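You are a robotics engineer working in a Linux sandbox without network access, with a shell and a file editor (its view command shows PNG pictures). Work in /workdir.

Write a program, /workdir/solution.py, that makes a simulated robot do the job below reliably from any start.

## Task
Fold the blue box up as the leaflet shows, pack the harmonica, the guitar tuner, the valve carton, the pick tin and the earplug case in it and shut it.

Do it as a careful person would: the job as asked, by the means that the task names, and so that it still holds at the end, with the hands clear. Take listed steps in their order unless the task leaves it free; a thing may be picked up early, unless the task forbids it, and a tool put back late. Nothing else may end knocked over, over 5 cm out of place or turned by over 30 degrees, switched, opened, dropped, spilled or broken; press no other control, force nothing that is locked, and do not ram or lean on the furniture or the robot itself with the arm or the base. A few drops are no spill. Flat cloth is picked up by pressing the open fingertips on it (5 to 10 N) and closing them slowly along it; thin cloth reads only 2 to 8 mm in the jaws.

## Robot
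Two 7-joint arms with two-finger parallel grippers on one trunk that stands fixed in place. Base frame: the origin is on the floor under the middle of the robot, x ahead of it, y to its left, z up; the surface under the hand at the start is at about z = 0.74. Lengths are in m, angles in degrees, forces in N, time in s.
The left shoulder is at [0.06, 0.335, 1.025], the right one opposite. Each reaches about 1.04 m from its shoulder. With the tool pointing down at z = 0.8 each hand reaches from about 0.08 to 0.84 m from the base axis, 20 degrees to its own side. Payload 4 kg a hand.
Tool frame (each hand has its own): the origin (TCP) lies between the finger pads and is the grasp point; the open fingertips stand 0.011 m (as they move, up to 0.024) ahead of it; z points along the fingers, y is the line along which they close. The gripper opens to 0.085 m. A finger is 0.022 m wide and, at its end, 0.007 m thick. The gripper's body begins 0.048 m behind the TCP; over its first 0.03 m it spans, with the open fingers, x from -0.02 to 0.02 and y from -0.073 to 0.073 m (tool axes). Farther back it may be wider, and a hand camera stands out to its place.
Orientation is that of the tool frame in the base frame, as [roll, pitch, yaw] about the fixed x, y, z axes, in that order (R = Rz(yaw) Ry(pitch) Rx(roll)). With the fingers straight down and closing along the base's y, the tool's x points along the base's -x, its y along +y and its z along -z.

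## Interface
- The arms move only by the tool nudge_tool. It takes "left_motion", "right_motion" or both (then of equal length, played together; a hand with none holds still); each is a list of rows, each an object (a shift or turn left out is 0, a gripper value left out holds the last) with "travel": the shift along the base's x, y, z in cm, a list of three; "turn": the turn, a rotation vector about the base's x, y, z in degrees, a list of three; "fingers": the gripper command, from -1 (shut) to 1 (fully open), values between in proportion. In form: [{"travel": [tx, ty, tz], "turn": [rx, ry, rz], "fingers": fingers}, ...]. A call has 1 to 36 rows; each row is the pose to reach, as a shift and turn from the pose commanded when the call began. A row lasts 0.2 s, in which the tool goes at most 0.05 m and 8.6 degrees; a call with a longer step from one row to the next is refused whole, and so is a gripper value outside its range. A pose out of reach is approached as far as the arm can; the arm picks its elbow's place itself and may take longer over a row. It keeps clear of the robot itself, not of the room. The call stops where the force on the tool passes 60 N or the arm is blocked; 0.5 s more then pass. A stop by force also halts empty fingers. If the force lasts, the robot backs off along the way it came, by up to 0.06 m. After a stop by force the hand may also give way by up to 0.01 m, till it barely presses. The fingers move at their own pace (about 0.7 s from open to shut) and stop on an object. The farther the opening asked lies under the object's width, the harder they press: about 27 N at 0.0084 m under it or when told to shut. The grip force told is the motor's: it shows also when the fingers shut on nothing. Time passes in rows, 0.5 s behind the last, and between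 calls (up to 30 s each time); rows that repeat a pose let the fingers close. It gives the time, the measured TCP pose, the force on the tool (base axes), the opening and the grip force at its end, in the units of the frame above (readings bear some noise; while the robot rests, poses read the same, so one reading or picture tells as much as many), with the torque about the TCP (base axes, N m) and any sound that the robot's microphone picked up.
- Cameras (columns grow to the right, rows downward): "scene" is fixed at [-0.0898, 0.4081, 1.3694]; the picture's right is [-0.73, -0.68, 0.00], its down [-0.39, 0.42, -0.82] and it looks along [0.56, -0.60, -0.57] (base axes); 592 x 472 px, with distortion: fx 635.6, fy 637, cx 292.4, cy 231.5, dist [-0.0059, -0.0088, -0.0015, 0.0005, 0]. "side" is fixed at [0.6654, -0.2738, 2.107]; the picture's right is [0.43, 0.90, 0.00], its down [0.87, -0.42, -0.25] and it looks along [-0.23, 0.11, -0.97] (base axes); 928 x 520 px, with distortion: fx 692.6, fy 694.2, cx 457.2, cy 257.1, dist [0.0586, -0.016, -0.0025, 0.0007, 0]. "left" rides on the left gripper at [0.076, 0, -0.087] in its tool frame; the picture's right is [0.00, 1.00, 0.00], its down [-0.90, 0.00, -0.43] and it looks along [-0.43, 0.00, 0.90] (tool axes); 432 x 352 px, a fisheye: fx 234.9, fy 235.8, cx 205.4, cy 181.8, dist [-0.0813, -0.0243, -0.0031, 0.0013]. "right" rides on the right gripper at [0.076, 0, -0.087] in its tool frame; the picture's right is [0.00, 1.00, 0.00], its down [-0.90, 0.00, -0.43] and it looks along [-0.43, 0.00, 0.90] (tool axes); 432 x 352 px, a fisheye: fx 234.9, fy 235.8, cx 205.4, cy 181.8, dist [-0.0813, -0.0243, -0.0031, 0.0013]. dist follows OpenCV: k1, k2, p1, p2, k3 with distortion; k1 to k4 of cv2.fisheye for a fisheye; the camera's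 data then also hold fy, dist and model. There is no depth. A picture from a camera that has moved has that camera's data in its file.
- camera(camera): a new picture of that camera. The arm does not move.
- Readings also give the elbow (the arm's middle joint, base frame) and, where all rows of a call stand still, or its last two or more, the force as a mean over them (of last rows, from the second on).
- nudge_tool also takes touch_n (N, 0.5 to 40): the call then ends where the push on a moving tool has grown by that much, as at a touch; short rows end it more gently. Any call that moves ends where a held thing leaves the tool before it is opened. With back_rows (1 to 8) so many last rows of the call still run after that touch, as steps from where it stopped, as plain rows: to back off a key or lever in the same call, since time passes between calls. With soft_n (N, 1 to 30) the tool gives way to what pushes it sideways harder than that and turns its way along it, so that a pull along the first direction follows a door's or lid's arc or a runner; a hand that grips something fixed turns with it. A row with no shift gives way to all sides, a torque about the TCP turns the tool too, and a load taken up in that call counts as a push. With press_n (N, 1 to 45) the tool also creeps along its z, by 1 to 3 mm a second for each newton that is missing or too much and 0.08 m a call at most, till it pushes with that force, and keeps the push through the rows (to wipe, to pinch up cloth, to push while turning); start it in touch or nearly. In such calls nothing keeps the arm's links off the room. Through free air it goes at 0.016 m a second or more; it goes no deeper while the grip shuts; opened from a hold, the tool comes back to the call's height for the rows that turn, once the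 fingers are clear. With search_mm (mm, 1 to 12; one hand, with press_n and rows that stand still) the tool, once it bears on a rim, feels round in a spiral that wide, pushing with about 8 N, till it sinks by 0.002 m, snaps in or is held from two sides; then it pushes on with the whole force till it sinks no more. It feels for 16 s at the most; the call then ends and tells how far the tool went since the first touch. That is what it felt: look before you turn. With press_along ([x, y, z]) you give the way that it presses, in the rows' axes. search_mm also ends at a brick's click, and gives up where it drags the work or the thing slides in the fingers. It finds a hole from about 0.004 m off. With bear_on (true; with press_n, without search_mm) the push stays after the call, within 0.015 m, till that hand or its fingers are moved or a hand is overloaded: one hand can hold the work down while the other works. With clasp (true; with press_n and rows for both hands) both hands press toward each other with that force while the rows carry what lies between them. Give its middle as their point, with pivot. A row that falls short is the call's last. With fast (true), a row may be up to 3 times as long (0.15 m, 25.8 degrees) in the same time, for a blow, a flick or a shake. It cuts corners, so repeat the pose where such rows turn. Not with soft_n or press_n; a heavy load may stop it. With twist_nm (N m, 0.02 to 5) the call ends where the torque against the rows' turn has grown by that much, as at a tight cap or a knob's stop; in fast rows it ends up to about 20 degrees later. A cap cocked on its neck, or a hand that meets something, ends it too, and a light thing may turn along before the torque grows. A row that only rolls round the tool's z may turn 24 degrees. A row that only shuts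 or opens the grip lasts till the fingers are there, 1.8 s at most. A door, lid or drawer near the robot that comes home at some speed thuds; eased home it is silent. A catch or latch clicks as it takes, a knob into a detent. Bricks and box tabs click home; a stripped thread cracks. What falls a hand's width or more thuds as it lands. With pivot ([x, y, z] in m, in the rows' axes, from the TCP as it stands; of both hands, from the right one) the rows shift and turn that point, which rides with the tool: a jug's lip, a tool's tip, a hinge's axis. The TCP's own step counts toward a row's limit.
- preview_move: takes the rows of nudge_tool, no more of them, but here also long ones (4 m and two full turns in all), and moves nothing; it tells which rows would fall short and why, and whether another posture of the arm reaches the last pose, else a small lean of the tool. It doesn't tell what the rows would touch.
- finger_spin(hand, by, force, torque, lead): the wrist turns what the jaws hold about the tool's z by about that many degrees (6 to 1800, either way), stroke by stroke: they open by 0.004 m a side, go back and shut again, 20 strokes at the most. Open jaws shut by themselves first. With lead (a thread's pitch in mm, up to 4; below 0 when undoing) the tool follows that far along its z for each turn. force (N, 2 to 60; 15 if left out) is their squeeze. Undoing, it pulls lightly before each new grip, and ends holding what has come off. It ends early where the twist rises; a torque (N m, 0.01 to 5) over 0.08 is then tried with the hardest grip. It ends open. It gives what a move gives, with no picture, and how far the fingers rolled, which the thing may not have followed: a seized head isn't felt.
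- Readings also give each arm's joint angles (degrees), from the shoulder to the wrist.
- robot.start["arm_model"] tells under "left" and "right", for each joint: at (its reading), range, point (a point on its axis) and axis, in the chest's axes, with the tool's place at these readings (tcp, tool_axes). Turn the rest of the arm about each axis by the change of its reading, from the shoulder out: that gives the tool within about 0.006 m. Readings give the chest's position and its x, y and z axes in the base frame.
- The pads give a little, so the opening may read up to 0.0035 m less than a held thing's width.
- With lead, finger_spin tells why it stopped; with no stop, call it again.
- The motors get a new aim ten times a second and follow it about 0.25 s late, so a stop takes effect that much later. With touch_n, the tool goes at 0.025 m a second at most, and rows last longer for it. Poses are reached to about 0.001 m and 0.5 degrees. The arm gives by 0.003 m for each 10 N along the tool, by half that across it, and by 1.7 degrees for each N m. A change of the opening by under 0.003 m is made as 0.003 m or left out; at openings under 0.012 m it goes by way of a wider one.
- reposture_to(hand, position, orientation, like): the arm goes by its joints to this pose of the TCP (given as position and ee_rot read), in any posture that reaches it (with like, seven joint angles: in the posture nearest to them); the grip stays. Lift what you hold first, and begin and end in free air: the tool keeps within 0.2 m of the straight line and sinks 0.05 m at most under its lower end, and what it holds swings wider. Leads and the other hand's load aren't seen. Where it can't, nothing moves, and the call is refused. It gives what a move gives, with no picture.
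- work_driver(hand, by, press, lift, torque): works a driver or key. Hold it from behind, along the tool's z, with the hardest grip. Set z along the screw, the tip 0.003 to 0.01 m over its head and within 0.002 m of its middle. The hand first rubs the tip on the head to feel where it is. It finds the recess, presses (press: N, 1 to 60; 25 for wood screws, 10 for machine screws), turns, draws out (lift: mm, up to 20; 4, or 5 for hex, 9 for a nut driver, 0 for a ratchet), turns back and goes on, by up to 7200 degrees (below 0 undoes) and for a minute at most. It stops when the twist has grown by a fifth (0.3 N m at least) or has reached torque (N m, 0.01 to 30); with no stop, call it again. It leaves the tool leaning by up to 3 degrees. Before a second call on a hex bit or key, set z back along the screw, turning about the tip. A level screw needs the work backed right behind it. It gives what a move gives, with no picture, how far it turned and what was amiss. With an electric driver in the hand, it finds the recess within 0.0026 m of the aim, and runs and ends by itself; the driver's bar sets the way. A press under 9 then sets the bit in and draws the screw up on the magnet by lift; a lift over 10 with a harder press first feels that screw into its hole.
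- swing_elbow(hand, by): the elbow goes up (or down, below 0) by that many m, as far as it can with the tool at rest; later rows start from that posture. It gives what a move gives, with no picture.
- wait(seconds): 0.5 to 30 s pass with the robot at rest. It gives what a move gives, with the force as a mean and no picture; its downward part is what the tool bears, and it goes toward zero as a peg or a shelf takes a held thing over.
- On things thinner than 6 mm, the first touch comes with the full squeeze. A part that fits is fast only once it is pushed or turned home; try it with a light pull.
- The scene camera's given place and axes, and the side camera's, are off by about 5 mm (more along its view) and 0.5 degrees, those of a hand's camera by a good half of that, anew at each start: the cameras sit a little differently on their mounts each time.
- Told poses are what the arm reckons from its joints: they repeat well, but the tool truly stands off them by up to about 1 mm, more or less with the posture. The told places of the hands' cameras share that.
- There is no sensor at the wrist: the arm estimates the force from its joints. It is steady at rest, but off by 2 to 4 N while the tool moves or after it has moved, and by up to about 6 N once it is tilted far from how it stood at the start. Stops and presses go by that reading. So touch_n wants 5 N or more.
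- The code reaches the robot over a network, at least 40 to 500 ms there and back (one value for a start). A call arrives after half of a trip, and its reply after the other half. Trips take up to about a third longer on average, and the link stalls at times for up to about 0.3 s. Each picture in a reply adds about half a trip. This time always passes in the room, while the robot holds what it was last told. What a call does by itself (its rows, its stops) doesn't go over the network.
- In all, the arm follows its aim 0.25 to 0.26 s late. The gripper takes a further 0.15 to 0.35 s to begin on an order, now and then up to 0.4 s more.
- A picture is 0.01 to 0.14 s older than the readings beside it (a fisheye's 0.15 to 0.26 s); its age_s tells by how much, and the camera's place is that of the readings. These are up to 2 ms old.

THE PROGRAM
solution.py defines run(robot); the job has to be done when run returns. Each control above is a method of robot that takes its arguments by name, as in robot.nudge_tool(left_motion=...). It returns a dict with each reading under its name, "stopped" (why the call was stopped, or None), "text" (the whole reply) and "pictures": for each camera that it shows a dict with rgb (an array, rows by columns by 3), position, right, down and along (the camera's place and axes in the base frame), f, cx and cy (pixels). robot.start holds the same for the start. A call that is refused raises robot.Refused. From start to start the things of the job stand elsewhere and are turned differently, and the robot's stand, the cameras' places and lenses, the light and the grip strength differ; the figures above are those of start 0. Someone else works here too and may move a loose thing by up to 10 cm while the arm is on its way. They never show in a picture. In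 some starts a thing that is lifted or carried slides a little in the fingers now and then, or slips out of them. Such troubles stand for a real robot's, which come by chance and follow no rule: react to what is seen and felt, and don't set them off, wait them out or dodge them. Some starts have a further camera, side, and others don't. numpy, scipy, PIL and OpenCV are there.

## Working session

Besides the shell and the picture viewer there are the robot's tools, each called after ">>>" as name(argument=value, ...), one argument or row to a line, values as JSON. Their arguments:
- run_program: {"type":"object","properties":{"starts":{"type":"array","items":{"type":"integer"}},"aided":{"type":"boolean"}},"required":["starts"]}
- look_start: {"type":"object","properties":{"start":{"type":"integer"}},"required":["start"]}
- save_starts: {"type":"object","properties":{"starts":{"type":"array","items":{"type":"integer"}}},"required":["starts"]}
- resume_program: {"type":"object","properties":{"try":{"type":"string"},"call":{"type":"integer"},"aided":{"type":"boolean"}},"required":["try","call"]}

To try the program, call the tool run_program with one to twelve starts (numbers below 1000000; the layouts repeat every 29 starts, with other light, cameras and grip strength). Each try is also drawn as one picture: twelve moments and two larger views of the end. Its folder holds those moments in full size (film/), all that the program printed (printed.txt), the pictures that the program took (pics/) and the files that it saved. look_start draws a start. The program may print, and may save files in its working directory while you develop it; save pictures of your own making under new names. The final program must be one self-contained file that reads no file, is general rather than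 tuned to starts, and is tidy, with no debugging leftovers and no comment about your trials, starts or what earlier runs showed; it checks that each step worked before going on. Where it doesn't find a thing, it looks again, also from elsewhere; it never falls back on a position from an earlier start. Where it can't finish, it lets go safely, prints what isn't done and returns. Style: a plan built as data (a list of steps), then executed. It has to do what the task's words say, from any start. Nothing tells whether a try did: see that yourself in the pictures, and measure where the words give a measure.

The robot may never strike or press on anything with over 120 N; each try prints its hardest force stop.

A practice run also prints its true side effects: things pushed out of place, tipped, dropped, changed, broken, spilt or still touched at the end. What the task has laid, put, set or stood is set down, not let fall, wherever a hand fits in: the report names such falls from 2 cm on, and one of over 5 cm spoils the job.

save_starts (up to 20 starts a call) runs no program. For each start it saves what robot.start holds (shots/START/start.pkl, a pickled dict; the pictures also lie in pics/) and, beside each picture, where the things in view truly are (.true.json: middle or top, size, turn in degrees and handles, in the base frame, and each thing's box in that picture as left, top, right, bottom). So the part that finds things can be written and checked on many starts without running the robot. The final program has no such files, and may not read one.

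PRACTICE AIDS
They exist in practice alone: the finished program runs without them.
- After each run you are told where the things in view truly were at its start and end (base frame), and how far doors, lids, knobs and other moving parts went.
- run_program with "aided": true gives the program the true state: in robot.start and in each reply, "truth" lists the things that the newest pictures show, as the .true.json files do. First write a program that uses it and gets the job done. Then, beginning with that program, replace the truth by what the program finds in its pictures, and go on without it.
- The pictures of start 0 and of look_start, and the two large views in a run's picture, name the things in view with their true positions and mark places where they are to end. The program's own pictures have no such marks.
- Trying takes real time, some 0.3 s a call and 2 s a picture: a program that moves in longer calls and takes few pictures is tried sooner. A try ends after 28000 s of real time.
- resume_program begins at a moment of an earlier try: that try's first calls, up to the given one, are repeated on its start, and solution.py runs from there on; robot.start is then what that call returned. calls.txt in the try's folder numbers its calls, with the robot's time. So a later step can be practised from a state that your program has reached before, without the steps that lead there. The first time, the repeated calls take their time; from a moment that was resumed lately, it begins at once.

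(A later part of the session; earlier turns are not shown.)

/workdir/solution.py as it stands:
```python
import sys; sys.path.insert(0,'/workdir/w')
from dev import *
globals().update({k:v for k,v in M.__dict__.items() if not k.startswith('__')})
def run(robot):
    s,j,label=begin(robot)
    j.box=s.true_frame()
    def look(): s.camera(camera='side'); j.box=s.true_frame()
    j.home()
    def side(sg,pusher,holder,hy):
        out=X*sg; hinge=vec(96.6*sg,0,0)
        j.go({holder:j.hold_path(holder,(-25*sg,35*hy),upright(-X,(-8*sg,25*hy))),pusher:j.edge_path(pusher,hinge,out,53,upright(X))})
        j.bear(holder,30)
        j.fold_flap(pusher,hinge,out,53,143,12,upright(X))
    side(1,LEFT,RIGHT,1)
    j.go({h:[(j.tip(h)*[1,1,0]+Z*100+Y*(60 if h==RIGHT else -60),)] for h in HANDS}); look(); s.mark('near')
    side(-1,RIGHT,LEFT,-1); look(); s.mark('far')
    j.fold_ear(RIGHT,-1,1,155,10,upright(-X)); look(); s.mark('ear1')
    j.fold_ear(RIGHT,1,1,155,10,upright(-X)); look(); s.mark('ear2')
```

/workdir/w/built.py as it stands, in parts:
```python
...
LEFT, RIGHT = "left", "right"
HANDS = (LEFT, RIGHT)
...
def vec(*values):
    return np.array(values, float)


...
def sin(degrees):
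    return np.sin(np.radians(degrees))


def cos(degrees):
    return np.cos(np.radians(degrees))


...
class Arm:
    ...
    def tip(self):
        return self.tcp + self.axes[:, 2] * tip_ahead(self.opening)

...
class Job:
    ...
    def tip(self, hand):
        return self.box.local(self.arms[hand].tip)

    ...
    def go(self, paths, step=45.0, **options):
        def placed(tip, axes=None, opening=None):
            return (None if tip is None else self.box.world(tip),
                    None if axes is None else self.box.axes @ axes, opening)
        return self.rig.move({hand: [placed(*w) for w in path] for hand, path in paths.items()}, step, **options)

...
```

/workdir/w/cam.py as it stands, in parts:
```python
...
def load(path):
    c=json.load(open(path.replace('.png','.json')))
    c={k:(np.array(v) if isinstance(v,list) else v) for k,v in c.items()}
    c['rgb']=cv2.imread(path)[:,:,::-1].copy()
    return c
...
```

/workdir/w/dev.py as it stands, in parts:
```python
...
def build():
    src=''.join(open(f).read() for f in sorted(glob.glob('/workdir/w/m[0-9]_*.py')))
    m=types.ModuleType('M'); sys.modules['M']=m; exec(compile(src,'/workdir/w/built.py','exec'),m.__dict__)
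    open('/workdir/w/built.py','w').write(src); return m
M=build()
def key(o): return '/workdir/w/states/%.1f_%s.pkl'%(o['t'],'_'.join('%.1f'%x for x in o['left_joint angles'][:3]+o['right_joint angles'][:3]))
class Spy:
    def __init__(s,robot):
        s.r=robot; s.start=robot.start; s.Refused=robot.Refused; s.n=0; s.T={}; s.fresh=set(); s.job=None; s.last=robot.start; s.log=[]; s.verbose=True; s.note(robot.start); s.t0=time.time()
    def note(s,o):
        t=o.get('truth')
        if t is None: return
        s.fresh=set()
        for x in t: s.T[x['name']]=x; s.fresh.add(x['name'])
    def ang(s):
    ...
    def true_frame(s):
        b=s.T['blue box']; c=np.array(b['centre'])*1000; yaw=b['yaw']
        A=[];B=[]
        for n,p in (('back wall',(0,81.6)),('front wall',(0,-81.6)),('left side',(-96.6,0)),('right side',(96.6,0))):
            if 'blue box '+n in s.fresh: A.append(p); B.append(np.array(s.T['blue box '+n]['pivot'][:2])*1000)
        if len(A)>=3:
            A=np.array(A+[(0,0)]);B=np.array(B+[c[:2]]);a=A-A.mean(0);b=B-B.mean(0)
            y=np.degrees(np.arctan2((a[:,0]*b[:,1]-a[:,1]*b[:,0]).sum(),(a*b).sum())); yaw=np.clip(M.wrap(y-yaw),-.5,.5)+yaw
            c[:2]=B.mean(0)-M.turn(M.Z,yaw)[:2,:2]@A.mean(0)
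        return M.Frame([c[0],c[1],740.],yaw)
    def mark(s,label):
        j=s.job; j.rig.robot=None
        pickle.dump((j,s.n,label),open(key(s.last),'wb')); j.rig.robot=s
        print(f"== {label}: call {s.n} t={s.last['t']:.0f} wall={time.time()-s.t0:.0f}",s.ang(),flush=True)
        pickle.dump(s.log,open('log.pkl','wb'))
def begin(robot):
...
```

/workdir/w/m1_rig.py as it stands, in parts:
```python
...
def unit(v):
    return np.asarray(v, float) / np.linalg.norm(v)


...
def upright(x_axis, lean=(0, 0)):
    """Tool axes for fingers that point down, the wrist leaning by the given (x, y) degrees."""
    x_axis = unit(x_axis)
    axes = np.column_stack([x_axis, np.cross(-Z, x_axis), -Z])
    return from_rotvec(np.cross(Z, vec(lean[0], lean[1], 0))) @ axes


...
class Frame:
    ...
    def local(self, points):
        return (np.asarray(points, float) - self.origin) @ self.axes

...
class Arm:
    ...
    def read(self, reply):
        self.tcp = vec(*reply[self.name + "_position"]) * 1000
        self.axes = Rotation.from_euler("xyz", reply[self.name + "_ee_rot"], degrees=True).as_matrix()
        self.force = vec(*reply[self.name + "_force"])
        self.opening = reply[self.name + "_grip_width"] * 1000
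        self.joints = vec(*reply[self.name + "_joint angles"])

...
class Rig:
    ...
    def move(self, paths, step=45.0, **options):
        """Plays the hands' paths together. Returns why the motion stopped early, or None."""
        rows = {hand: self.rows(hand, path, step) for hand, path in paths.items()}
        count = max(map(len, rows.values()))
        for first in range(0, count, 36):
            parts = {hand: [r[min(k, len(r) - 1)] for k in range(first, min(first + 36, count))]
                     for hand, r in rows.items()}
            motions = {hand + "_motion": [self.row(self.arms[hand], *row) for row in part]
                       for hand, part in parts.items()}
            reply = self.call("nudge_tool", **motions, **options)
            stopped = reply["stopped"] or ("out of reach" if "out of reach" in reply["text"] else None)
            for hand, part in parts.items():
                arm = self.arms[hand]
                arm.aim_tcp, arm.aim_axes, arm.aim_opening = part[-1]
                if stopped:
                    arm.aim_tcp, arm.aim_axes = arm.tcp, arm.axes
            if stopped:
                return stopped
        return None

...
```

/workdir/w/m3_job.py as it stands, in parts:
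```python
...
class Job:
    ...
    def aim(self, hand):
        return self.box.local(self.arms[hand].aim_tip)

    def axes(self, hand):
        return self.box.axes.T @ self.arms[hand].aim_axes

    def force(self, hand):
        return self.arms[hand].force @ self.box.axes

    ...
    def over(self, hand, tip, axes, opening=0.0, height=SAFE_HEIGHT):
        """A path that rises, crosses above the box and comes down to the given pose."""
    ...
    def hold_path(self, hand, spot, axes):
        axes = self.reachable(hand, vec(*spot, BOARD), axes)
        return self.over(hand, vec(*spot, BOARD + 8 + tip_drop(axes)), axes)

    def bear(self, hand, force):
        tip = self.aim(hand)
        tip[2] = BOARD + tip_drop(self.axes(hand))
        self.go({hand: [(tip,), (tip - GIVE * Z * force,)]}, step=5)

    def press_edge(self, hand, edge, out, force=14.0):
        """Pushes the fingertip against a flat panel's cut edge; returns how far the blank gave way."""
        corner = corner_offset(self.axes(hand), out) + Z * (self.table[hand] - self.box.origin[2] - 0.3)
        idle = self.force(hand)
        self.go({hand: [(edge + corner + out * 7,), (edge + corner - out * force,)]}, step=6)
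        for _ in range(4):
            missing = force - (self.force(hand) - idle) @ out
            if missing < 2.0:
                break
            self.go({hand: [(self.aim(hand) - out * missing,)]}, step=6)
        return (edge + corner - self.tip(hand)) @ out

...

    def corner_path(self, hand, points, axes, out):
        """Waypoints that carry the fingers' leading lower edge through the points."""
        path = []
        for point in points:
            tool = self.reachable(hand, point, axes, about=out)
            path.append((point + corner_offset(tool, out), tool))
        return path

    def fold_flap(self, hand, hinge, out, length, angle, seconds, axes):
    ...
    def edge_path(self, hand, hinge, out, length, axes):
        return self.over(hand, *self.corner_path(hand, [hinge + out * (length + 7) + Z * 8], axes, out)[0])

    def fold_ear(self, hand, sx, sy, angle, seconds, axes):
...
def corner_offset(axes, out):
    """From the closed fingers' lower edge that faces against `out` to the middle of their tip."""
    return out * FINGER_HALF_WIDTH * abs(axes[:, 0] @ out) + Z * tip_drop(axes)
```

```bash
cd /workdir/runs; for r in 006_start0 007_start0 008_start0 009_start0; do echo "=== $r"; cat $r/solution.py | tail -n +3 | head -50; head -40 $r/printed.txt | cut -c1-170; done 2>&1 | head -230
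```

```text
=== 006_start0
def run(robot):
    d=Dev(robot,[0.4757,-0.194],161.2)
    d.move('press',left=[(None,)]*4,press_n=32,bear_on=True,press_along=[0,0,-1])
    def trial(R,w,off,over,z0,y=30):
        print('--- trial',w,over,z0)
        e=150+d.B.inv().apply(np.array(d.T['blue box']['centre'])-d.c)[0]*1000
        o=np.array(off)
        d.move('pre',right=[(d.tip('right')+[5,0,10],),(o+[e+5,y,20],R,w),(o+[e+5,y,20],R,w),(o+[e+5,y,z0],R),(o+[e-over,y,z0],R)],step=10)
        L=53
        for a in (4,8,14,22):
            t=np.radians(a)
            d.move(f'a{a}',right=[(o+[e-over-L+L*np.cos(t),y,z0+L*np.sin(t)],R)],step=4)
    RR=lean([1,0,0],0,0)
    trial(RR,0,[11,0,0],7,0.3)
    R=lean([0,1,0],6,0)
    trial(R,85,-R.apply([0,1,0])*42.6*np.sign(R.apply([0,1,0])[0]),5,1.0)
    d.look('scene','right')
14.9 press l[-42.1 -38.8   1.9] F[13.6 -6.1 31.9] w0.0 box[-2.8  1.2  1. ] 161/0 
--- trial 0 7 0.3
17.3 pre r[155.6  31.4  -0.1] F[7.7 2.8 0.6] w0.0 box[-5.   1.5  1. ] 162/0 
18.1 a4 r[155.5  31.5   3. ] F[ 7.3  3.1 -0.8] w0.0 box[-5.4  2.4  1. ] 162/0 rs=3
18.9 a8 r[154.6  31.3   6.2] F[ 6.4  3.2 -1.7] w0.0 box[-5.4  2.4  1. ] 162/0 rs=6
19.9 a14 r[150.2  29.2  13.3] F[-0.1  0.8 -0.4] w0.0 box[-5.4  2.4  1. ] 162/0 
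20.8 a22 r[147.8  28.9  20.4] F[ 1.3  0.9 -1.3] w0.0 box[-5.4  2.4  1. ] 162/0 
--- trial 85 5 1.0
25.0 pre r[99.3 29.1  6.6] F[2.4 0.9 2.1] w85.3 box[-6.3  2.1  1. ] 162/0 
25.8 a4 r[97.6 28.9  9.1] F[-0.3  0.8 -0.4] w85.3 box[-6.3  2.1  1. ] 162/0 
26.6 a8 r[97.1 29.3 12.7] F[-0.1  1.2 -0.5] w85.3 box[-6.3  2.1  1. ] 162/0 
27.6 a14 r[95.9 29.4 18.8] F[-0.1  2.  -1.5] w85.3 box[-6.3  2.1  1. ] 162/0 
28.6 a22 r[93.2 29.5 25.9] F[ 0.2  1.3 -1.3] w85.3 box[-6.3  2.1  1. ] 162/0 
   look ('scene', 'right') 
=== 007_start0
def run(robot):
    d=Dev(robot,[0.4757,-0.194],161.2)
    sh=d.show; d.show=lambda *a:None
    def probe(lab,p,R,w,z0=14):
        d.move(right=[(d.tip('right')*[1,1,0]+[0,0,max(40,d.tip('right')[2])],),(list(p)+[z0+25],R,w),(list(p)+[z0],R,w)])
        d.move(right=[(list(p)+[z0-22],R)],touch_n=5,step=2)
        a=d.tip('right')[2]; f=d.force('right')
        d.move(right=[(d.tip('right')-[0,0,3],)]*3)
        print(lab,round(a,2),f,'then',d.tip('right'),d.force('right'),flush=True)
    T=[-150,330]; 
    T=[190,-20]
    probe('table',T,lean([1,0,0]),0)
    probe('card',[120,-20],lean([1,0,0]),0)
    probe('base',[50,-20],lean([1,0,0]),0)
    for a in (15,30,45,60):
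        probe(f'closed lean y {a}',[50,-20],lean([1,0,0],0,a),0,20)
    for a in (15,30,45,60):
        probe(f'closed lean x {a}',[50,-20],lean([0,-1,0],0,a),0,22)
    probe('open',[50,-20],lean([1,0,0]),85)
    for a in (10,30,50):
        probe(f'open lean y {a} (minus inner corner {42.6*np.sin(np.radians(a)):.1f})',[50,-20],lean([1,0,0],0,a),85,18+42.6*np.sin(np.radians(a)))
    d.look('right')
table -0.82 [1.3 1.6 1.2] then [190.1 -19.9  -0.8] [1.7 2.5 8.8]
card 2.38 [0.6 1.1 0.5] then [119.7 -20.3   2.2] [1.2 2.3 7.1]
base 2.38 [0.3 1.  0.6] then [ 50.  -20.    2.3] [1.2 2.2 6.5]
closed lean y 15 3.31 [0.8 1.6 2.1] then [ 50.2 -19.5   2.8] [1.6 2.7 6.7]
closed lean y 30 4.38 [1.7 1.8 1.6] then [ 49.6 -20.2   4. ] [0.9 3.2 6.6]
closed lean y 45 5.94 [ 0.7  1.3 -0.9] then [ 50.6 -19.8   5.9] [1.2 2.4 5.7]
closed lean y 60 20.69 [ 2.5  2.1 -0.6] then [ 52.8 -28.6  17.7] [ 1.   2.  -0.3]
closed lean x 15 5.09 [0.4 0.1 0.4] then [ 50.4 -19.8   4.9] [1.6 1.3 7. ]
closed lean x 30 7.8 [ 2.2  2.  -0.3] then [ 49.6 -20.3   7.6] [2.7 2.5 6.2]
closed lean x 45 10.5 [-1.4  1.9 -0.5] then [ 50.3 -19.5  10.2] [-0.5  3.9  6.4]
closed lean x 60 32.8 [ 1.   1.8 -2.5] then [ 58.6 -42.5  29.8] [ 2.2  2.6 -2.2]
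open 2.49 [0.4 2.6 1. ] then [ 50.2 -20.1   2.5] [1.4 3.6 6.4]
open lean y 10 (minus inner corner 7.4) 10.14 [1.  0.9 0.1] then [ 49.  -19.1   9.5] [-0.2  1.7  4.2]
open lean y 30 (minus inner corner 21.3) 22.57 [0.6 2.  1.4] then [ 50.6 -18.5  21.1] [1.5 4.3 4.1]
open lean y 50 (minus inner corner 32.6) 41.02 [ 1.9  1.8 -0.3] then [ 50.2 -20.1  39. ] [1.6 3.8 2. ]
   look ('right',) 
=== 008_start0
def run(robot):
    d=Dev(robot,[0.4757,-0.194],161.2)
    d.move('press',left=[(None,)]*4,press_n=32,bear_on=True,press_along=[0,0,-1])
    def trial(R,w,off,over,z0,angs,y=0):
        print('--- trial',w,over,z0)
        e=150+d.B.inv().apply(np.array(d.T['blue box']['centre'])-d.c)[0]*1000
        o=np.array(off)
        d.move('pre',right=[(d.tip('right')+[15,0,10],),(o+[e+7,y,20],R,w),(o+[e+7,y,20],R,w),(o+[e+7,y,z0],R)],step=10)
        d.move('pre',right=[(o+[e-over,y,z0],R)],step=4)
        L=53
        for a in angs:
            t=np.radians(a)
            d.move(f'a{a}',right=[(o+[e-over-L+L*np.cos(t),y,z0+L*np.sin(t)],R)],step=4)
    R=lean([0,1,0],3,0)
    trial(R,85,-R.apply([0,1,0])*42.6*np.sign(R.apply([0,1,0])[0]),8,-0.6,(3,6,9,12,16))
    d.move('out',right=[(d.tip('right')+[10,0,30],)])
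    RR=lean([1,0,0],0,0)
    trial(RR,0,[11,0,0],15,-0.8,(3,6,9,12,16,22,30,40,50))
    d.look('scene','right')
    d.wait(1)
14.9 press l[-42.1 -38.8   1.9] F[13.9 -6.3 31.9] w0.0 box[-2.8  1.2  1. ] 161/0 
--- trial 85 8 -0.6
19.9 pre r[112.   -0.6   2. ] F[1.3 2.4 2.5] w85.3 box[-2.8  1.2  1. ] 161/0 
21.2 pre r[101.    0.    1.7] F[8.7 2.1 0.7] w85.7 box[-6.3  2.1  1. ] 161/0 
22.0 a3 r[101.1   0.    3.2] F[ 7.5  0.6 -1.6] w85.7 box[-6.3  2.1  1. ] 162/0 rs=1
22.8 a6 r[100.6  -0.    5.7] F[ 7.3  0.7 -2.1] w85.7 box[-6.3  2.1  1. ] 162/0 rs=4
23.6 a9 r[100.4   0.1   8.6] F[ 7.1  1.4 -2.3] w85.7 box[-6.3  2.1  1. ] 162/0 rs=7
24.4 a12 r[99.7  0.3 11.1] F[ 8.2  0.9 -3. ] w85.3 box[-6.3  2.1  1. ] 162/0 rs=10
25.2 a16 r[98.7  0.6 14.2] F[ 8.4  1.3 -4.1] w85.3 box[-6.3  2.1  1. ] 162/0 rs=14
26.0 out r[108.1   0.5  44.1] F[-0.5  2.  -1.9] w85.3 box[-6.3  2.1  1. ] 162/0 
--- trial 0 15 -0.8
30.2 pre r[162.2  -0.2  -0.5] F[ 0.1  1.1 -0.8] w0.0 box[-6.3  2.1  1. ] 162/0 
32.0 pre r[149.1   1.4  -0.4] F[17.6  1.9  6. ] w0.0 box[-11.7   2.4   1. ] 162/0 
32.8 a3 r[148.2   2.   -0. ] F[15.9  0.9 -1.4] w0.0 box[-13.   3.   1.] 162/0 
33.5 a6 r[147.9   2.2   2.3] F[15.2  2.8 -1.6] w0.0 box[-13.   3.   1.] 162/0 rs=3
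34.3 a9 r[147.5   2.1   5.7] F[14.3  2.4 -1.3] w0.0 box[-13.   3.   1.] 162/0 rs=7
35.1 a12 r[146.9   2.    7.7] F[15.5  2.5 -1.1] w0.0 box[-13.   3.   1.] 162/0 rs=9
35.9 a16 r[146.2   2.3  11.7] F[14.9  2.7 -0.5] w0.0 box[-13.   3.   1.] 162/0 rs=13
36.9 a22 r[144.8   2.2  16.9] F[15.   2.1 -0.8] w0.0 box[-13.   3.   1.] 162/0 rs=19
37.9 a30 r[141.5   2.3  24.4] F[17.6  4.1  3.2] w0.0 box[-13.   3.   1.] 162/0 rs=28
39.0 a40 r[135.2   2.   34.2] F[16.5  3.8  6.9] w0.0 box[-13.   3.   1.] 162/0 rs=40
40.2 a50 r[127.2   1.8  41.9] F[11.5  5.8  8.6] w0.0 box[-13.   3.   1.] 162/0 rs=53
   look ('scene', 'right') rs=53
42.1 wait l[-51.8 -38.2   2. ] F[-1.9 -2.4 30.1] w0.0 r[126.9   1.7  42.1] F[11.2  5.8  8.7] w0.0 box[-13.   3.   1.] 162/0 rs=53
=== 009_start0
def run(robot):
    d=Dev(robot,[0.4757,-0.194],161.2)
    RR=lean([1,0,0],0,0)
    H=96.6-9
    def fx(a,z): # finger middle x for flap angle a>=90, finger's bottom corner at height z
        t=np.radians(a); return H+11+(z-1.6)/np.tan(t)+1.6/np.sin(t)
    d.move('low',right=[([125,0,36],RR)],step=4)
    d.move('rel',right=[([150,0,36],RR)],step=10)
    for a,z in ((90,38),(105,38),(115,36),(125,33),(135,28),(145,22)):
        d.move(f'a{a}',right=[([fx(90,38),0,38],RR),([fx(a,z),0,z],RR)],step=6)
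        d.move('rel',right=[([fx(90,38),0,38],RR),([140,0,38],RR)],step=10)
        if a in (105,145):
            d.wait(5,()); d.wait(20,())
    d.look('scene','right')
43.0 low r[129.7   1.9  39.3] F[22.5  8.4 19.8] w0.0 box[-13.   3.   1.] 162/0 rs=49
44.4 rel r[143.2  -2.6  33.6] F[-0.6  0.8  0. ] w0.0 box[-13.9   2.7   1. ] 162/0 rs=26
47.0 a90 r[93.9 -2.2 35.2] F[1.2 0.8 0.6] w0.0 box[-13.9   2.7   1. ] 162/0 rs=26
48.5 rel r[133.2  -2.4  36. ] F[-0.6  1.7 -0.9] w0.0 box[-13.   3.   1.] 162/0 rs=26
50.9 a105 r[84.  -2.  34.9] F[ 2.   1.1 -2.2] w0.0 box[-13.   3.   1.] 162/0 rs=26
52.5 rel r[133.9  -2.1  36.2] F[-1.2  1.7 -0.9] w0.0 box[-13.   3.   1.] 162/0 rs=26
58.1 wait box[-13.   3.   1.] 162/0 rs=26
78.7 wait box[-13.   3.   1.] 162/0 rs=26
81.2 a115 r[78.1 -2.5 33.1] F[0.5 2.3 0.1] w0.0 box[-13.   3.   1.] 163/0 rs=26
83.0 rel r[134.4  -1.8  35.2] F[-0.8  0.8  0.2] w0.0 box[-13.   3.   1.] 163/0 rs=26
85.8 a125 r[71.7 -2.6 30.7] F[ 1.3  0.3 -0.1] w0.0 box[-13.   3.   1.] 163/0 rs=26
87.8 rel r[133.7  -1.7  36.4] F[-0.   1.9 -1. ] w0.0 box[-13.   3.   1.] 163/0 rs=26
90.8 a135 r[67.8 -2.4 25.5] F[-0.   0.4 -1.3] w0.0 box[-13.   3.   1.] 163/0 rs=26
92.8 rel r[133.9  -2.   35.7] F[-0.4  0.8 -0.2] w0.0 box[-13.   3.   1.] 163/0 rs=26
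96.0 a145 r[65.5 -1.6 19.8] F[ 0.7  2.1 -0.5] w0.0 box[-13.   3.   1.] 163/0 rs=26
98.2 rel r[133.6  -2.3  36.2] F[-0.2  0.3  0.2] w0.0 box[-13.   3.   1.] 163/0 rs=26
103.8 wait box[-13.   3.   1.] 163/0 rs=26
124.3 wait box[-13.   3.   1.] 163/0 rs=26
   look ('scene', 'right') rs=26
```

View /workdir/runs/014_start1/film.png

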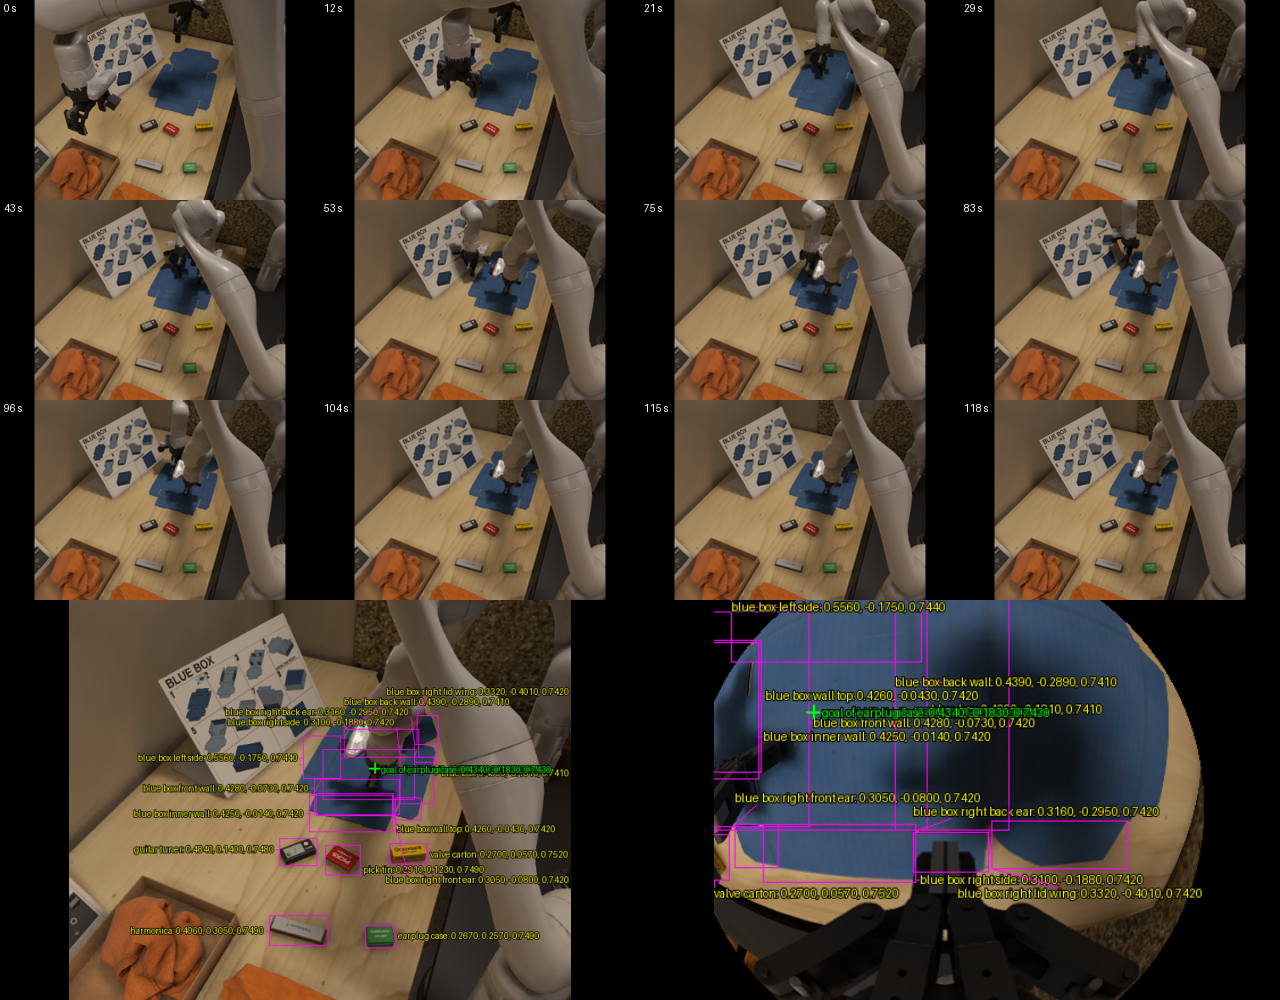

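```bash
cd /workdir; cat > solution.py <<'E'
import sys; sys.path.insert(0,'/workdir/w')
from dev import *
globals().update({k:v for k,v in M.__dict__.items() if not k.startswith('__')})
def run(robot):
    s,j,label=begin(robot)
    def look(): s.camera(camera='side'); j.box=s.true_frame()
    look(); s.verbose=False
    def cur(): return j.box.local(np.array(s.T['blue box']['centre'])*1000)
    def trial(hand,sg,mode,tilt,push,down,step,top=13):
        out=X*sg; name='blue box '+('right side' if sg>0 else 'left side')
        if mode=='x': ax=upright(X,out[:2]*tilt); w=0; off=out*11*cos(tilt)+Z*11*sin(tilt)
        elif mode=='y': ax=upright(Y if hand==LEFT else -Y,out[:2]*tilt); w=0; off=out*7+Z*4*sin(tilt)
        else: ax=upright(Y if hand==LEFT else -Y,out[:2]*tilt); w=26; off=-out*13*cos(tilt)+Z*(13+7)*sin(tilt)
        e=out*149.6+X*cur()[0]
        j.go({hand:j.over(hand,e+off+out*7+Z*8,ax,w,height=25)})
        idle=j.force(hand)
        j.go({hand:[(e+off+out*7-Z*(1+down),),(e+off+out*7-Z*(1+down),)]},step=6)
        f0=j.force(hand)-idle; z0=(j.tip(hand)-off)[2]
        j.go({hand:[(e+off-out*push-Z*(1+down),)]},step=5)
        f1=j.force(hand)-idle; t1=j.tip(hand)-off; c=cur()[0]; a1=s.T[name]['now']
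        j.go({hand:[(e+off-out*(push+53*(1-cos(top)))+Z*(53*sin(top)-1),)]},step=step)
        t2=j.tip(hand)-off
        print(f"{hand[0]} {mode} tilt{tilt} push{push} down{down} step{step}: z0 {z0:.1f} Fz0 {f0[2]:.0f} | N {f1@out:.1f} Fz {f1[2]:.0f} z {t1[2]:.1f} pen {149.6+c*sg-t1@out:.1f} shift {c:.0f} a {a1} | z {t2[2]:.1f} N {(j.force(hand)-idle)@out:.1f} a {s.T[name]['now']} lag {t2[2]-z0-53*sin(s.T[name]['now']):.1f}",end=' ')
        j.go({hand:[(j.tip(hand)+out*9,)]},step=10)
        print('rest',s.T[name]['now'],flush=True)
    for sg,pusher,holder,hy in((1,LEFT,RIGHT,1),(-1,RIGHT,LEFT,-1)):
        j.go({holder:j.hold_path(holder,(-25*sg,35*hy),upright(-X,(-8*sg,25*hy))),pusher:j.edge_path(pusher,vec(96.6*sg,0,0),X*sg,53,upright(X))})
        j.bear(holder,35); s.camera(camera='side'); s.camera(camera=holder)
        for mode,tilt in (('x',0),('x',2),('y',0),('pad',2),('pad',7)):
            for push in (9,16):
                trial(pusher,sg,mode,tilt,push,3,4)
        j.go({h:[(j.tip(h)*[1,1,0]+Z*100+Y*(60 if h==RIGHT else -60),)] for h in HANDS}); look(); s.mark('t')
E
```

```text
(no output)
```

>>> resume_program(
  try="014_start1",
  call=12,
  aided=true,
)

```text
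start 1: the program crashed; ended at 47 s after 0 calls; force stops 0; side effects: none; picture: runs/015_start1/film.png
truly, at the start (base frame, m): blue box middle [0.434, -0.176, 0.741], turned -176.0 degrees; harmonica middle [0.406, 0.305, 0.749], turned 7.0 degrees; blue box inside top [0.434, -0.178, 0.743], turned -176.0 degrees; guitar tuner middle [0.484, 0.14, 0.748], turned -130.0 degrees; valve carton middle [0.27, 0.057, 0.752], turned -149.0 degrees; pick tin middle [0.391, 0.123, 0.749], turned -12.0 degrees; earplug case middle [0.267, 0.257, 0.749], turned -154.0 degrees; orange t-shirt middle [0.615, 0.445, 0.778], its own corners (two of the hem, then the upper outer ends) [[0.603, 0.426, 0.745], [0.612, 0.477, 0.746], [0.585, 0.533, 0.745], [0.676, 0.395, 0.745]], the middle of its top edge [0.608, 0.47, 0.813], 18% lying open; card tray middle [0.615, 0.455, 0.762], turned -90.0 degrees; blue box front wall middle [0.426, -0.068, 0.741], turned to -0.0 degrees (shut 90.0, open 0.0); blue box wall top middle [0.424, -0.038, 0.741], turned to -0.0 degrees (shut 90.0, open 0.0); folded orange t-shirt middle [0.363, 0.49, 0.771], turned -89.0 degrees; blue box inner wall middle [0.422, -0.009, 0.741], turned to -0.0 degrees (shut 90.0, open 0.0); blue box left front ear middle [0.549, -0.06, 0.741], turned to -0.0 degrees (shut 90.0, open 0.0); blue box left side middle [0.557, -0.167, 0.741], turned to 0.0 degrees (shut 90.0, open 0.0); folded orange t-shirt middle [0.373, 0.495, 0.75], turned -91.0 degrees
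truly, at the end (base frame, m): blue box middle [0.438, -0.177, 0.741], turned -176.0 degrees; harmonica middle [0.406, 0.305, 0.749], turned 7.0 degrees; blue box inside top [0.438, -0.179, 0.743], turned -176.0 degrees; guitar tuner middle [0.484, 0.14, 0.748], turned -130.0 degrees; valve carton middle [0.27, 0.057, 0.752], turned -149.0 degrees; pick tin middle [0.391, 0.123, 0.749], turned -12.0 degrees; earplug case middle [0.267, 0.257, 0.749], turned -154.0 degrees; blue box back wall middle [0.446, -0.285, 0.742], turned to 0.0 degrees (shut 90.0, open 0.0); blue box right front ear middle [0.308, -0.078, 0.742], turned to -0.0 degrees (shut 90.0, open 0.0); blue box right side middle [0.315, -0.186, 0.742], turned to 0.1 degrees (shut 90.0, open 0.0); blue box left back ear middle [0.568, -0.276, 0.742], turned to 0.1 degrees (shut 90.0, open 0.0); blue box lid middle [0.453, -0.388, 0.742], turned to -0.0 degrees (shut 90.0, open 0.0); blue box left lid wing middle [0.565, -0.384, 0.742], turned to 0.0 degrees (shut 90.0, open 0.0); blue box left side middle [0.561, -0.169, 0.742], turned to 0.1 degrees (shut 90.0, open 0.0); blue box front wall middle [0.431, -0.069, 0.742], turned to 0.1 degrees (shut 90.0, open 0.0); blue box right back ear middle [0.323, -0.293, 0.742], turned to 0.1 degrees (shut 90.0, open 0.0)
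truly, parts that move: blue box front wall turns from 90 (shut) to 0 (open) degrees: -0 at the start, -0 to 0.2 on the way, 0.1 at the end; blue box wall top turns from 90 (shut) to 0 (open) degrees: -0 at the start, -0 to -0 on the way, -0 at the end; blue box inner wall turns from 90 (shut) to 0 (open) degrees: -0 at the start, -0 to -0 on the way, -0 at the end; blue box left front ear turns from 90 (shut) to 0 (open) degrees: -0 at the start, -0 to -0 on the way, -0 at the end; blue box left side turns from 90 (shut) to 0 (open) degrees: 0 at the start, 0 to 0.1 on the way, 0.1 at the end; blue box right front ear turns from 90 (shut) to 0 (open) degrees: -0 at the start, -0 to -0 on the way, -0 at the end; blue box right side turns from 90 (shut) to 0 (open) degrees: 0 at the start, 0 to 0.1 on the way, 0.1 at the end; blue box back wall turns from 90 (shut) to 0 (open) degrees: -0 at the start, -0 to 0.1 on the way, 0 at the end
Traceback (most recent call last):
  File "solution.py", line 5, in run
    s,j,label=begin(robot)
              ~~~~~^^^^^^^
  File "/workdir/w/dev.py", line 55, in begin
    j,s.n,label=pickle.load(open(key(robot.start),'rb')); j.rig.robot=s; print('resumed after',label)
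                            ~~~~^^^^^^^^^^^^^^^^^^^^^^^
FileNotFoundError: [Errno 2] No such file or directory: '/workdir/w/states/46.5_34.2_48.8_-51.0_-27.0_39.8_-27.5.pkl'
```

```bash
cd /workdir/w; ls -t states | head -8; python3 - <<'E'
s=open('dev.py').read()
s=s.replace("j,s.n,label=pickle.load(open(key(robot.start),'rb'))","j,s.n,label=pickle.load(open(nearest(robot.start),'rb'))")
s=s.replace("class Spy:","""def nearest(o):
    v=lambda f:np.array([float(x) for x in os.path.basename(f)[:-4].split('_')])
    want=v(key(o)); fs=glob.glob('/workdir/w/states/*.pkl'); d=[np.abs((v(f)-want)*[.1,1,1,1,1,1,1]).sum() for f in fs]
    if min(d)>1.0: print('STATE MISMATCH',min(d))
    return fs[int(np.argmin(d))]
class Spy:""")
open('dev.py','w').write(s)
E
```

```text
117.2_39.8_46.8_-13.1_-5.7_21.7_-16.2.pkl
98.5_39.8_46.8_-13.1_-3.9_34.1_-14.5.pkl
76.4_39.8_46.8_-13.1_-11.2_56.6_-56.3.pkl
46.4_34.2_48.9_-51.0_-27.0_39.8_-27.5.pkl
74.8_62.4_33.8_112.1_-8.0_44.9_-44.9.pkl
41.0_64.5_51.1_105.3_-36.3_52.2_-59.2.pkl
```

>>> resume_program(
  try="014_start1",
  call=12,
  aided=true,
)

```text
start 1: the program ran to its end; ended at 209 s after 113 calls; force stops 0; side effects: none; picture: runs/016_start1/film.png
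truly, at the start (base frame, m): blue box middle [0.434, -0.176, 0.741], turned -176.0 degrees; harmonica middle [0.406, 0.305, 0.749], turned 7.0 degrees; blue box inside top [0.434, -0.178, 0.743], turned -176.0 degrees; guitar tuner middle [0.484, 0.14, 0.748], turned -130.0 degrees; valve carton middle [0.27, 0.057, 0.752], turned -149.0 degrees; pick tin middle [0.391, 0.123, 0.749], turned -12.0 degrees; earplug case middle [0.267, 0.257, 0.749], turned -154.0 degrees; orange t-shirt middle [0.615, 0.445, 0.778], its own corners (two of the hem, then the upper outer ends) [[0.603, 0.426, 0.745], [0.612, 0.477, 0.746], [0.585, 0.533, 0.745], [0.676, 0.395, 0.745]], the middle of its top edge [0.608, 0.47, 0.813], 18% lying open; card tray middle [0.615, 0.455, 0.762], turned -90.0 degrees; blue box front wall middle [0.426, -0.068, 0.741], turned to -0.0 degrees (shut 90.0, open 0.0); blue box wall top middle [0.424, -0.038, 0.741], turned to -0.0 degrees (shut 90.0, open 0.0); folded orange t-shirt middle [0.363, 0.49, 0.771], turned -89.0 degrees; blue box inner wall middle [0.422, -0.009, 0.741], turned to -0.0 degrees (shut 90.0, open 0.0); blue box left front ear middle [0.549, -0.06, 0.741], turned to -0.0 degrees (shut 90.0, open 0.0); blue box left side middle [0.557, -0.167, 0.741], turned to 0.0 degrees (shut 90.0, open 0.0); folded orange t-shirt middle [0.373, 0.495, 0.75], turned -91.0 degrees
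truly, at the end (base frame, m): blue box middle [0.483, -0.174, 0.741], turned 180.0 degrees; harmonica middle [0.406, 0.305, 0.749], turned 7.0 degrees; blue box inside top [0.483, -0.176, 0.743], turned 180.0 degrees; guitar tuner middle [0.484, 0.14, 0.748], turned -130.0 degrees; valve carton middle [0.27, 0.057, 0.752], turned -149.0 degrees; pick tin middle [0.391, 0.123, 0.749], turned -12.0 degrees; earplug case middle [0.267, 0.257, 0.749], turned -154.0 degrees; blue box front wall middle [0.483, -0.066, 0.742], turned to 0.0 degrees (shut 90.0, open 0.0); blue box wall top middle [0.483, -0.036, 0.742], turned to -0.0 degrees (shut 90.0, open 0.0); blue box inner wall middle [0.483, -0.007, 0.742], turned to -0.0 degrees (shut 90.0, open 0.0); blue box left back ear middle [0.605, -0.282, 0.742], turned to 0.1 degrees (shut 90.0, open 0.0); blue box left side middle [0.606, -0.175, 0.742], turned to 0.2 degrees (shut 90.0, open 0.0); box leaflet middle [0.765, -0.165, 0.873], turned -101.0 degrees; blue box right front ear middle [0.36, -0.066, 0.742], turned to 0.0 degrees (shut 90.0, open 0.0); blue box right side middle [0.36, -0.174, 0.742], turned to 1.3 degrees (shut 90.0, open 0.0); blue box left front ear middle [0.606, -0.067, 0.742], turned to -0.0 degrees (shut 90.0, open 0.0)
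truly, parts that move: blue box front wall turns from 90 (shut) to 0 (open) degrees: -0 at the start, -0 to 0.3 on the way, 0 at the end; blue box wall top turns from 90 (shut) to 0 (open) degrees: -0 at the start, -0 to -0 on the way, -0 at the end; blue box inner wall turns from 90 (shut) to 0 (open) degrees: -0 at the start, -0 to -0 on the way, -0 at the end; blue box left front ear turns from 90 (shut) to 0 (open) degrees: -0 at the start, -0 to -0 on the way, -0 at the end; blue box left side turns from 90 (shut) to 0 (open) degrees: 0 at the start, 0 to 0.2 on the way, 0.2 at the end; blue box back wall turns from 90 (shut) to 0 (open) degrees: 0 at the start, 0 to 0.2 on the way, -0 at the end; blue box right front ear turns from 90 (shut) to 0 (open) degrees: -0 at the start, -0 to -0 on the way, 0 at the end; blue box right side turns from 90 (shut) to 0 (open) degrees: 0.1 at the start, 0 to 11.6 on the way, 1.3 at the end
p4: z0 -1.3 Fz0 6 | N 9.0 Fz 6 z -1.4 pen 1.6 shift -6 a 0.2 | z 8.8 N 9.1 a 11.3 lag -0.3 rest 0.8
l x tilt2 push16 down3 step4: z0 -1.2 Fz0 6 | N 17.0 Fz 7 z -1.5 pen 1.3 shift -7 a 0.3 | z 8.5 N 14.3 a 11.0 lag -0.4 rest 1.0
l y tilt0 push9 down3 step4: z0 -1.1 Fz0 5 | N 6.1 Fz 6 z -1.2 pen 2.0 shift -10 a 0.9 | z 8.9 N 6.7 a 11.6 lag -0.7 rest 0.5
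l y tilt0 push16 down3 step4: z0 -1.2 Fz0 4 | N 16.4 Fz 6 z -0.9 pen 2.8 shift -10 a 0.4 | z 9.0 N 14.3 a 11.5 lag -0.4 rest 0.7
51  L[124.1   0.7   8.4] F[0 0 1] w24.8 box[-10.7  -1.7]-2 rs=1 stopped in row 4 (left hand): the held thing left the tool; the commanded pose is now the measured one
l pad tilt2 push9 down3 step4: z0 0.4 Fz0 7 | N 10.0 Fz 8 z -1.1 pen 1.1 shift -10 a -0.0 | z 7.7 N -0.5 a 0.9 lag 6.5 rest 0.9
l pad tilt2 push16 down3 step4: z0 0.3 Fz0 7 | N 5.7 Fz 5 z -1.1 pen 0.3 shift -22 a -0.0 | z 10.5 N 0.1 a 1.4 lag 9.0 rest 1.4
l pad tilt7 push9 down3 step4: z0 -1.0 Fz0 4 | N 7.1 Fz 6 z -1.4 pen 1.6 shift -25 a 1.3 | z 11.1 N -0.4 a 1.1 lag 11.2 rest 1.1
l pad tilt7 push16 down3 step4: z0 -1.2 Fz0 5 | N 7.4 Fz 8 z -1.3 pen 0.8 shift -40 a 0.9 | z 11.2 N 0.3 a 1.3 lag 11.2 rest 1.3
== t: call 69 t=126 wall=103 rs=1
r x tilt0 push9 down3 step4: z0 11.2 Fz0 0 | N 3.0 Fz -2 z 9.5 pen 3.0 shift -0 a 0.2 | z 24.0 N 2.0 a 0.2 lag 12.6 rest 0.2
r x tilt0 push16 down3 step4: z0 10.2 Fz0 3 | N 2.2 Fz 0 z 9.6 pen 10.5 shift -1 a 0.2 | z 24.6 N 1.4 a 0.2 lag 14.2 rest 0.2
r x tilt2 push9 down3 step4: z0 11.3 Fz0 4 | N 1.7 Fz -3 z 9.4 pen 2.5 shift -1 a 0.2 | z 24.3 N 0.9 a 0.2 lag 12.8 rest 0.2
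r x tilt2 push16 down3 step4: z0 11.3 Fz0 2 | N -0.1 Fz -0 z 9.0 pen 9.7 shift -1 a 0.2 | z 24.4 N -0.5 a 0.2 lag 12.9 rest 0.2
r y tilt0 push9 down3 step4: z0 9.1 Fz0 -1 | N -0.0 Fz -1 z 9.4 pen 2.4 shift -1 a 0.2 | z 24.2 N -2.0 a 0.2 lag 14.9 rest 0.2
r y tilt0 push16 down3 step4: z0 9.0 Fz0 1 | N 0.2 Fz -1 z 9.4 pen 8.6 shift -1 a 0.2 | z 24.3 N -0.4 a 0.2 lag 15.1 rest 0.2
r pad tilt2 push9 down3 step4: z0 9.3 Fz0 0 | N 1.4 Fz 0 z 9.1 pen 1.9 shift -1 a 0.2 | z 23.7 N 1.4 a 0.2 lag 14.2 rest 0.2
r pad tilt2 push16 down3 step4: z0 9.4 Fz0 -1 | N 0.3 Fz -2 z 9.2 pen 9.9 shift -1 a 0.2 | z 24.1 N -0.3 a 0.2 lag 14.5 rest 0.2
r pad tilt7 push9 down3 step4: z0 8.8 Fz0 -0 | N 0.4 Fz 1 z 9.4 pen 2.5 shift -1 a 0.2 | z 23.9 N 0.2 a 0.2 lag 14.9 rest 0.2
r pad tilt7 push16 down3 step4: z0 9.0 Fz0 -2 | N -0.1 Fz -0 z 9.5 pen 9.6 shift -2 a 0.2 | z 24.5 N -0.8 a 0.2 lag 15.3 rest 0.2
== t: call 125 t=209 wall=217 rs=1
```

```bash
cd /workdir; head -8 runs/016_start1/printed.txt | cut -c1-200
```

```text
resumed after near
l x tilt0 push9 down3 step4: z0 -1.2 Fz0 6 | N 6.0 Fz 8 z -1.0 pen 0.6 shift -1 a 0.0 | z 9.8 N 2.3 a 7.8 lag 3.8 rest 0.8
l x tilt0 push16 down3 step4: z0 -1.3 Fz0 4 | N 13.6 Fz 7 z -1.1 pen 1.0 shift -4 a 0.6 | z 8.8 N 10.6 a 11.2 lag -0.2 rest 0.5
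l x tilt2 push9 down3 step4: z0 -1.3 Fz0 6 | N 9.0 Fz 6 z -1.4 pen 1.6 shift -6 a 0.2 | z 8.8 N 9.1 a 11.3 lag -0.3 rest 0.8
l x tilt2 push16 down3 step4: z0 -1.2 Fz0 6 | N 17.0 Fz 7 z -1.5 pen 1.3 shift -7 a 0.3 | z 8.5 N 14.3 a 11.0 lag -0.4 rest 1.0
l y tilt0 push9 down3 step4: z0 -1.1 Fz0 5 | N 6.1 Fz 6 z -1.2 pen 2.0 shift -10 a 0.9 | z 8.9 N 6.7 a 11.6 lag -0.7 rest 0.5
l y tilt0 push16 down3 step4: z0 -1.2 Fz0 4 | N 16.4 Fz 6 z -0.9 pen 2.8 shift -10 a 0.4 | z 9.0 N 14.3 a 11.5 lag -0.4 rest 0.7
51  L[124.1   0.7   8.4] F[0 0 1] w24.8 box[-10.7  -1.7]-2 rs=1 stopped in row 4 (left hand): the held thing left the tool; the commanded pose is now the measured one
```

```bash
cd /workdir/w; python3 - <<'E'
s=open('m3_job.py').read()
a=s.index('    def press_edge'); b=s.index('    def corner_path')
s=s[:a]+'''    def press_edge(self, hand, edge, out, force=13.0):
        """Slides the fingertip along the table against a flat panel's cut edge until it pushes hard enough."""
        spot = edge + corner_offset(self.axes(hand), out)
        idle = self.force(hand)
        self.go({hand: [(spot + out * 7 - Z * 4,), (spot + out * 7 - Z * 4,)]}, step=6)
        floor = self.tip(hand)[2]
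        spot[2] = floor - 3.0
        outward = unit((self.box.local(self.arms[hand].shoulder) - spot) * (1, 1, 0)) @ -out
        inward = -out - Z * 0.25 * max(outward, 0.0)
        self.go({hand: [(spot,), (spot + inward * (force + 3),)]}, step=5)
        for _ in range(3):
            missing = force - (self.force(hand) - idle) @ out
            if missing < 1.5:
                break
            self.go({hand: [(self.aim(hand) + inward * missing * 1.2,)]}, step=5)
        return floor

    def lift_edge(self, hand, hinge, out, length, side_axes):
        floor = self.press_edge(hand, hinge + out * length, out)
        corner = corner_offset(self.axes(hand), out)
        strain = self.aim(hand) + Z * (3.0 - floor) - corner * (1, 1, 0) - hinge - out * length
        path = []
        for a in (4, 9, 16, 24, 35, 48, 60):
            keep = np.interp(a, (25, 60), (1, 0.35))
            path.append(hinge + out * length * cos(a) + Z * (length * sin(a) + floor - corner[2]) + strain * keep)
        return path

'''+s[b:]
open('m3_job.py','w').write(s)
s=open('m1_rig.py').read()
s=s.replace('''                arm.aim_tcp, arm.aim_axes, arm.aim_opening = part[-1]
                if stopped:
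                    arm.aim_tcp, arm.aim_axes = arm.tcp, arm.axes
            if stopped:
''','''                arm.aim_tcp, arm.aim_axes, arm.aim_opening = part[-1]
            if stopped:
                for hand, arm in self.arms.items():
                    if reply["stopped"] or hand + " hand out of reach" in reply["text"]:
                        arm.aim_tcp, arm.aim_axes = arm.tcp, arm.axes
''')
open('m1_rig.py','w').write(s)
E
cat > ../solution.py <<'E'
import sys; sys.path.insert(0,'/workdir/w')
from dev import *
globals().update({k:v for k,v in M.__dict__.items() if not k.startswith('__')})
def run(robot):
    s,j,label=begin(robot)
    def look(): s.camera(camera='side'); j.box=s.true_frame()
    look()
    def side(sg,pusher,holder,hy):
        out=X*sg; hinge=vec(96.6*sg,0,0); ax=upright(X,out[:2]*2)
        j.go({holder:j.hold_path(holder,(-25*sg,35*hy),upright(-X,(-8*sg,25*hy))),pusher:j.edge_path(pusher,hinge,out,53,ax)})
        j.bear(holder,35)
        j.fold_flap(pusher,hinge,out,53,143,12,ax)
    side(1,LEFT,RIGHT,1)
    j.go({h:[(j.tip(h)*[1,1,0]+Z*100+Y*(60 if h==RIGHT else -60),)] for h in HANDS}); look(); s.mark('near')
    side(-1,RIGHT,LEFT,-1); look(); s.mark('far')
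    j.fold_ear(RIGHT,-1,1,155,10,upright(-X)); look(); s.mark('ear1')
    j.fold_ear(RIGHT,1,1,155,10,upright(-X)); look(); s.mark('ear2')
E
```

```text
(no output)
```

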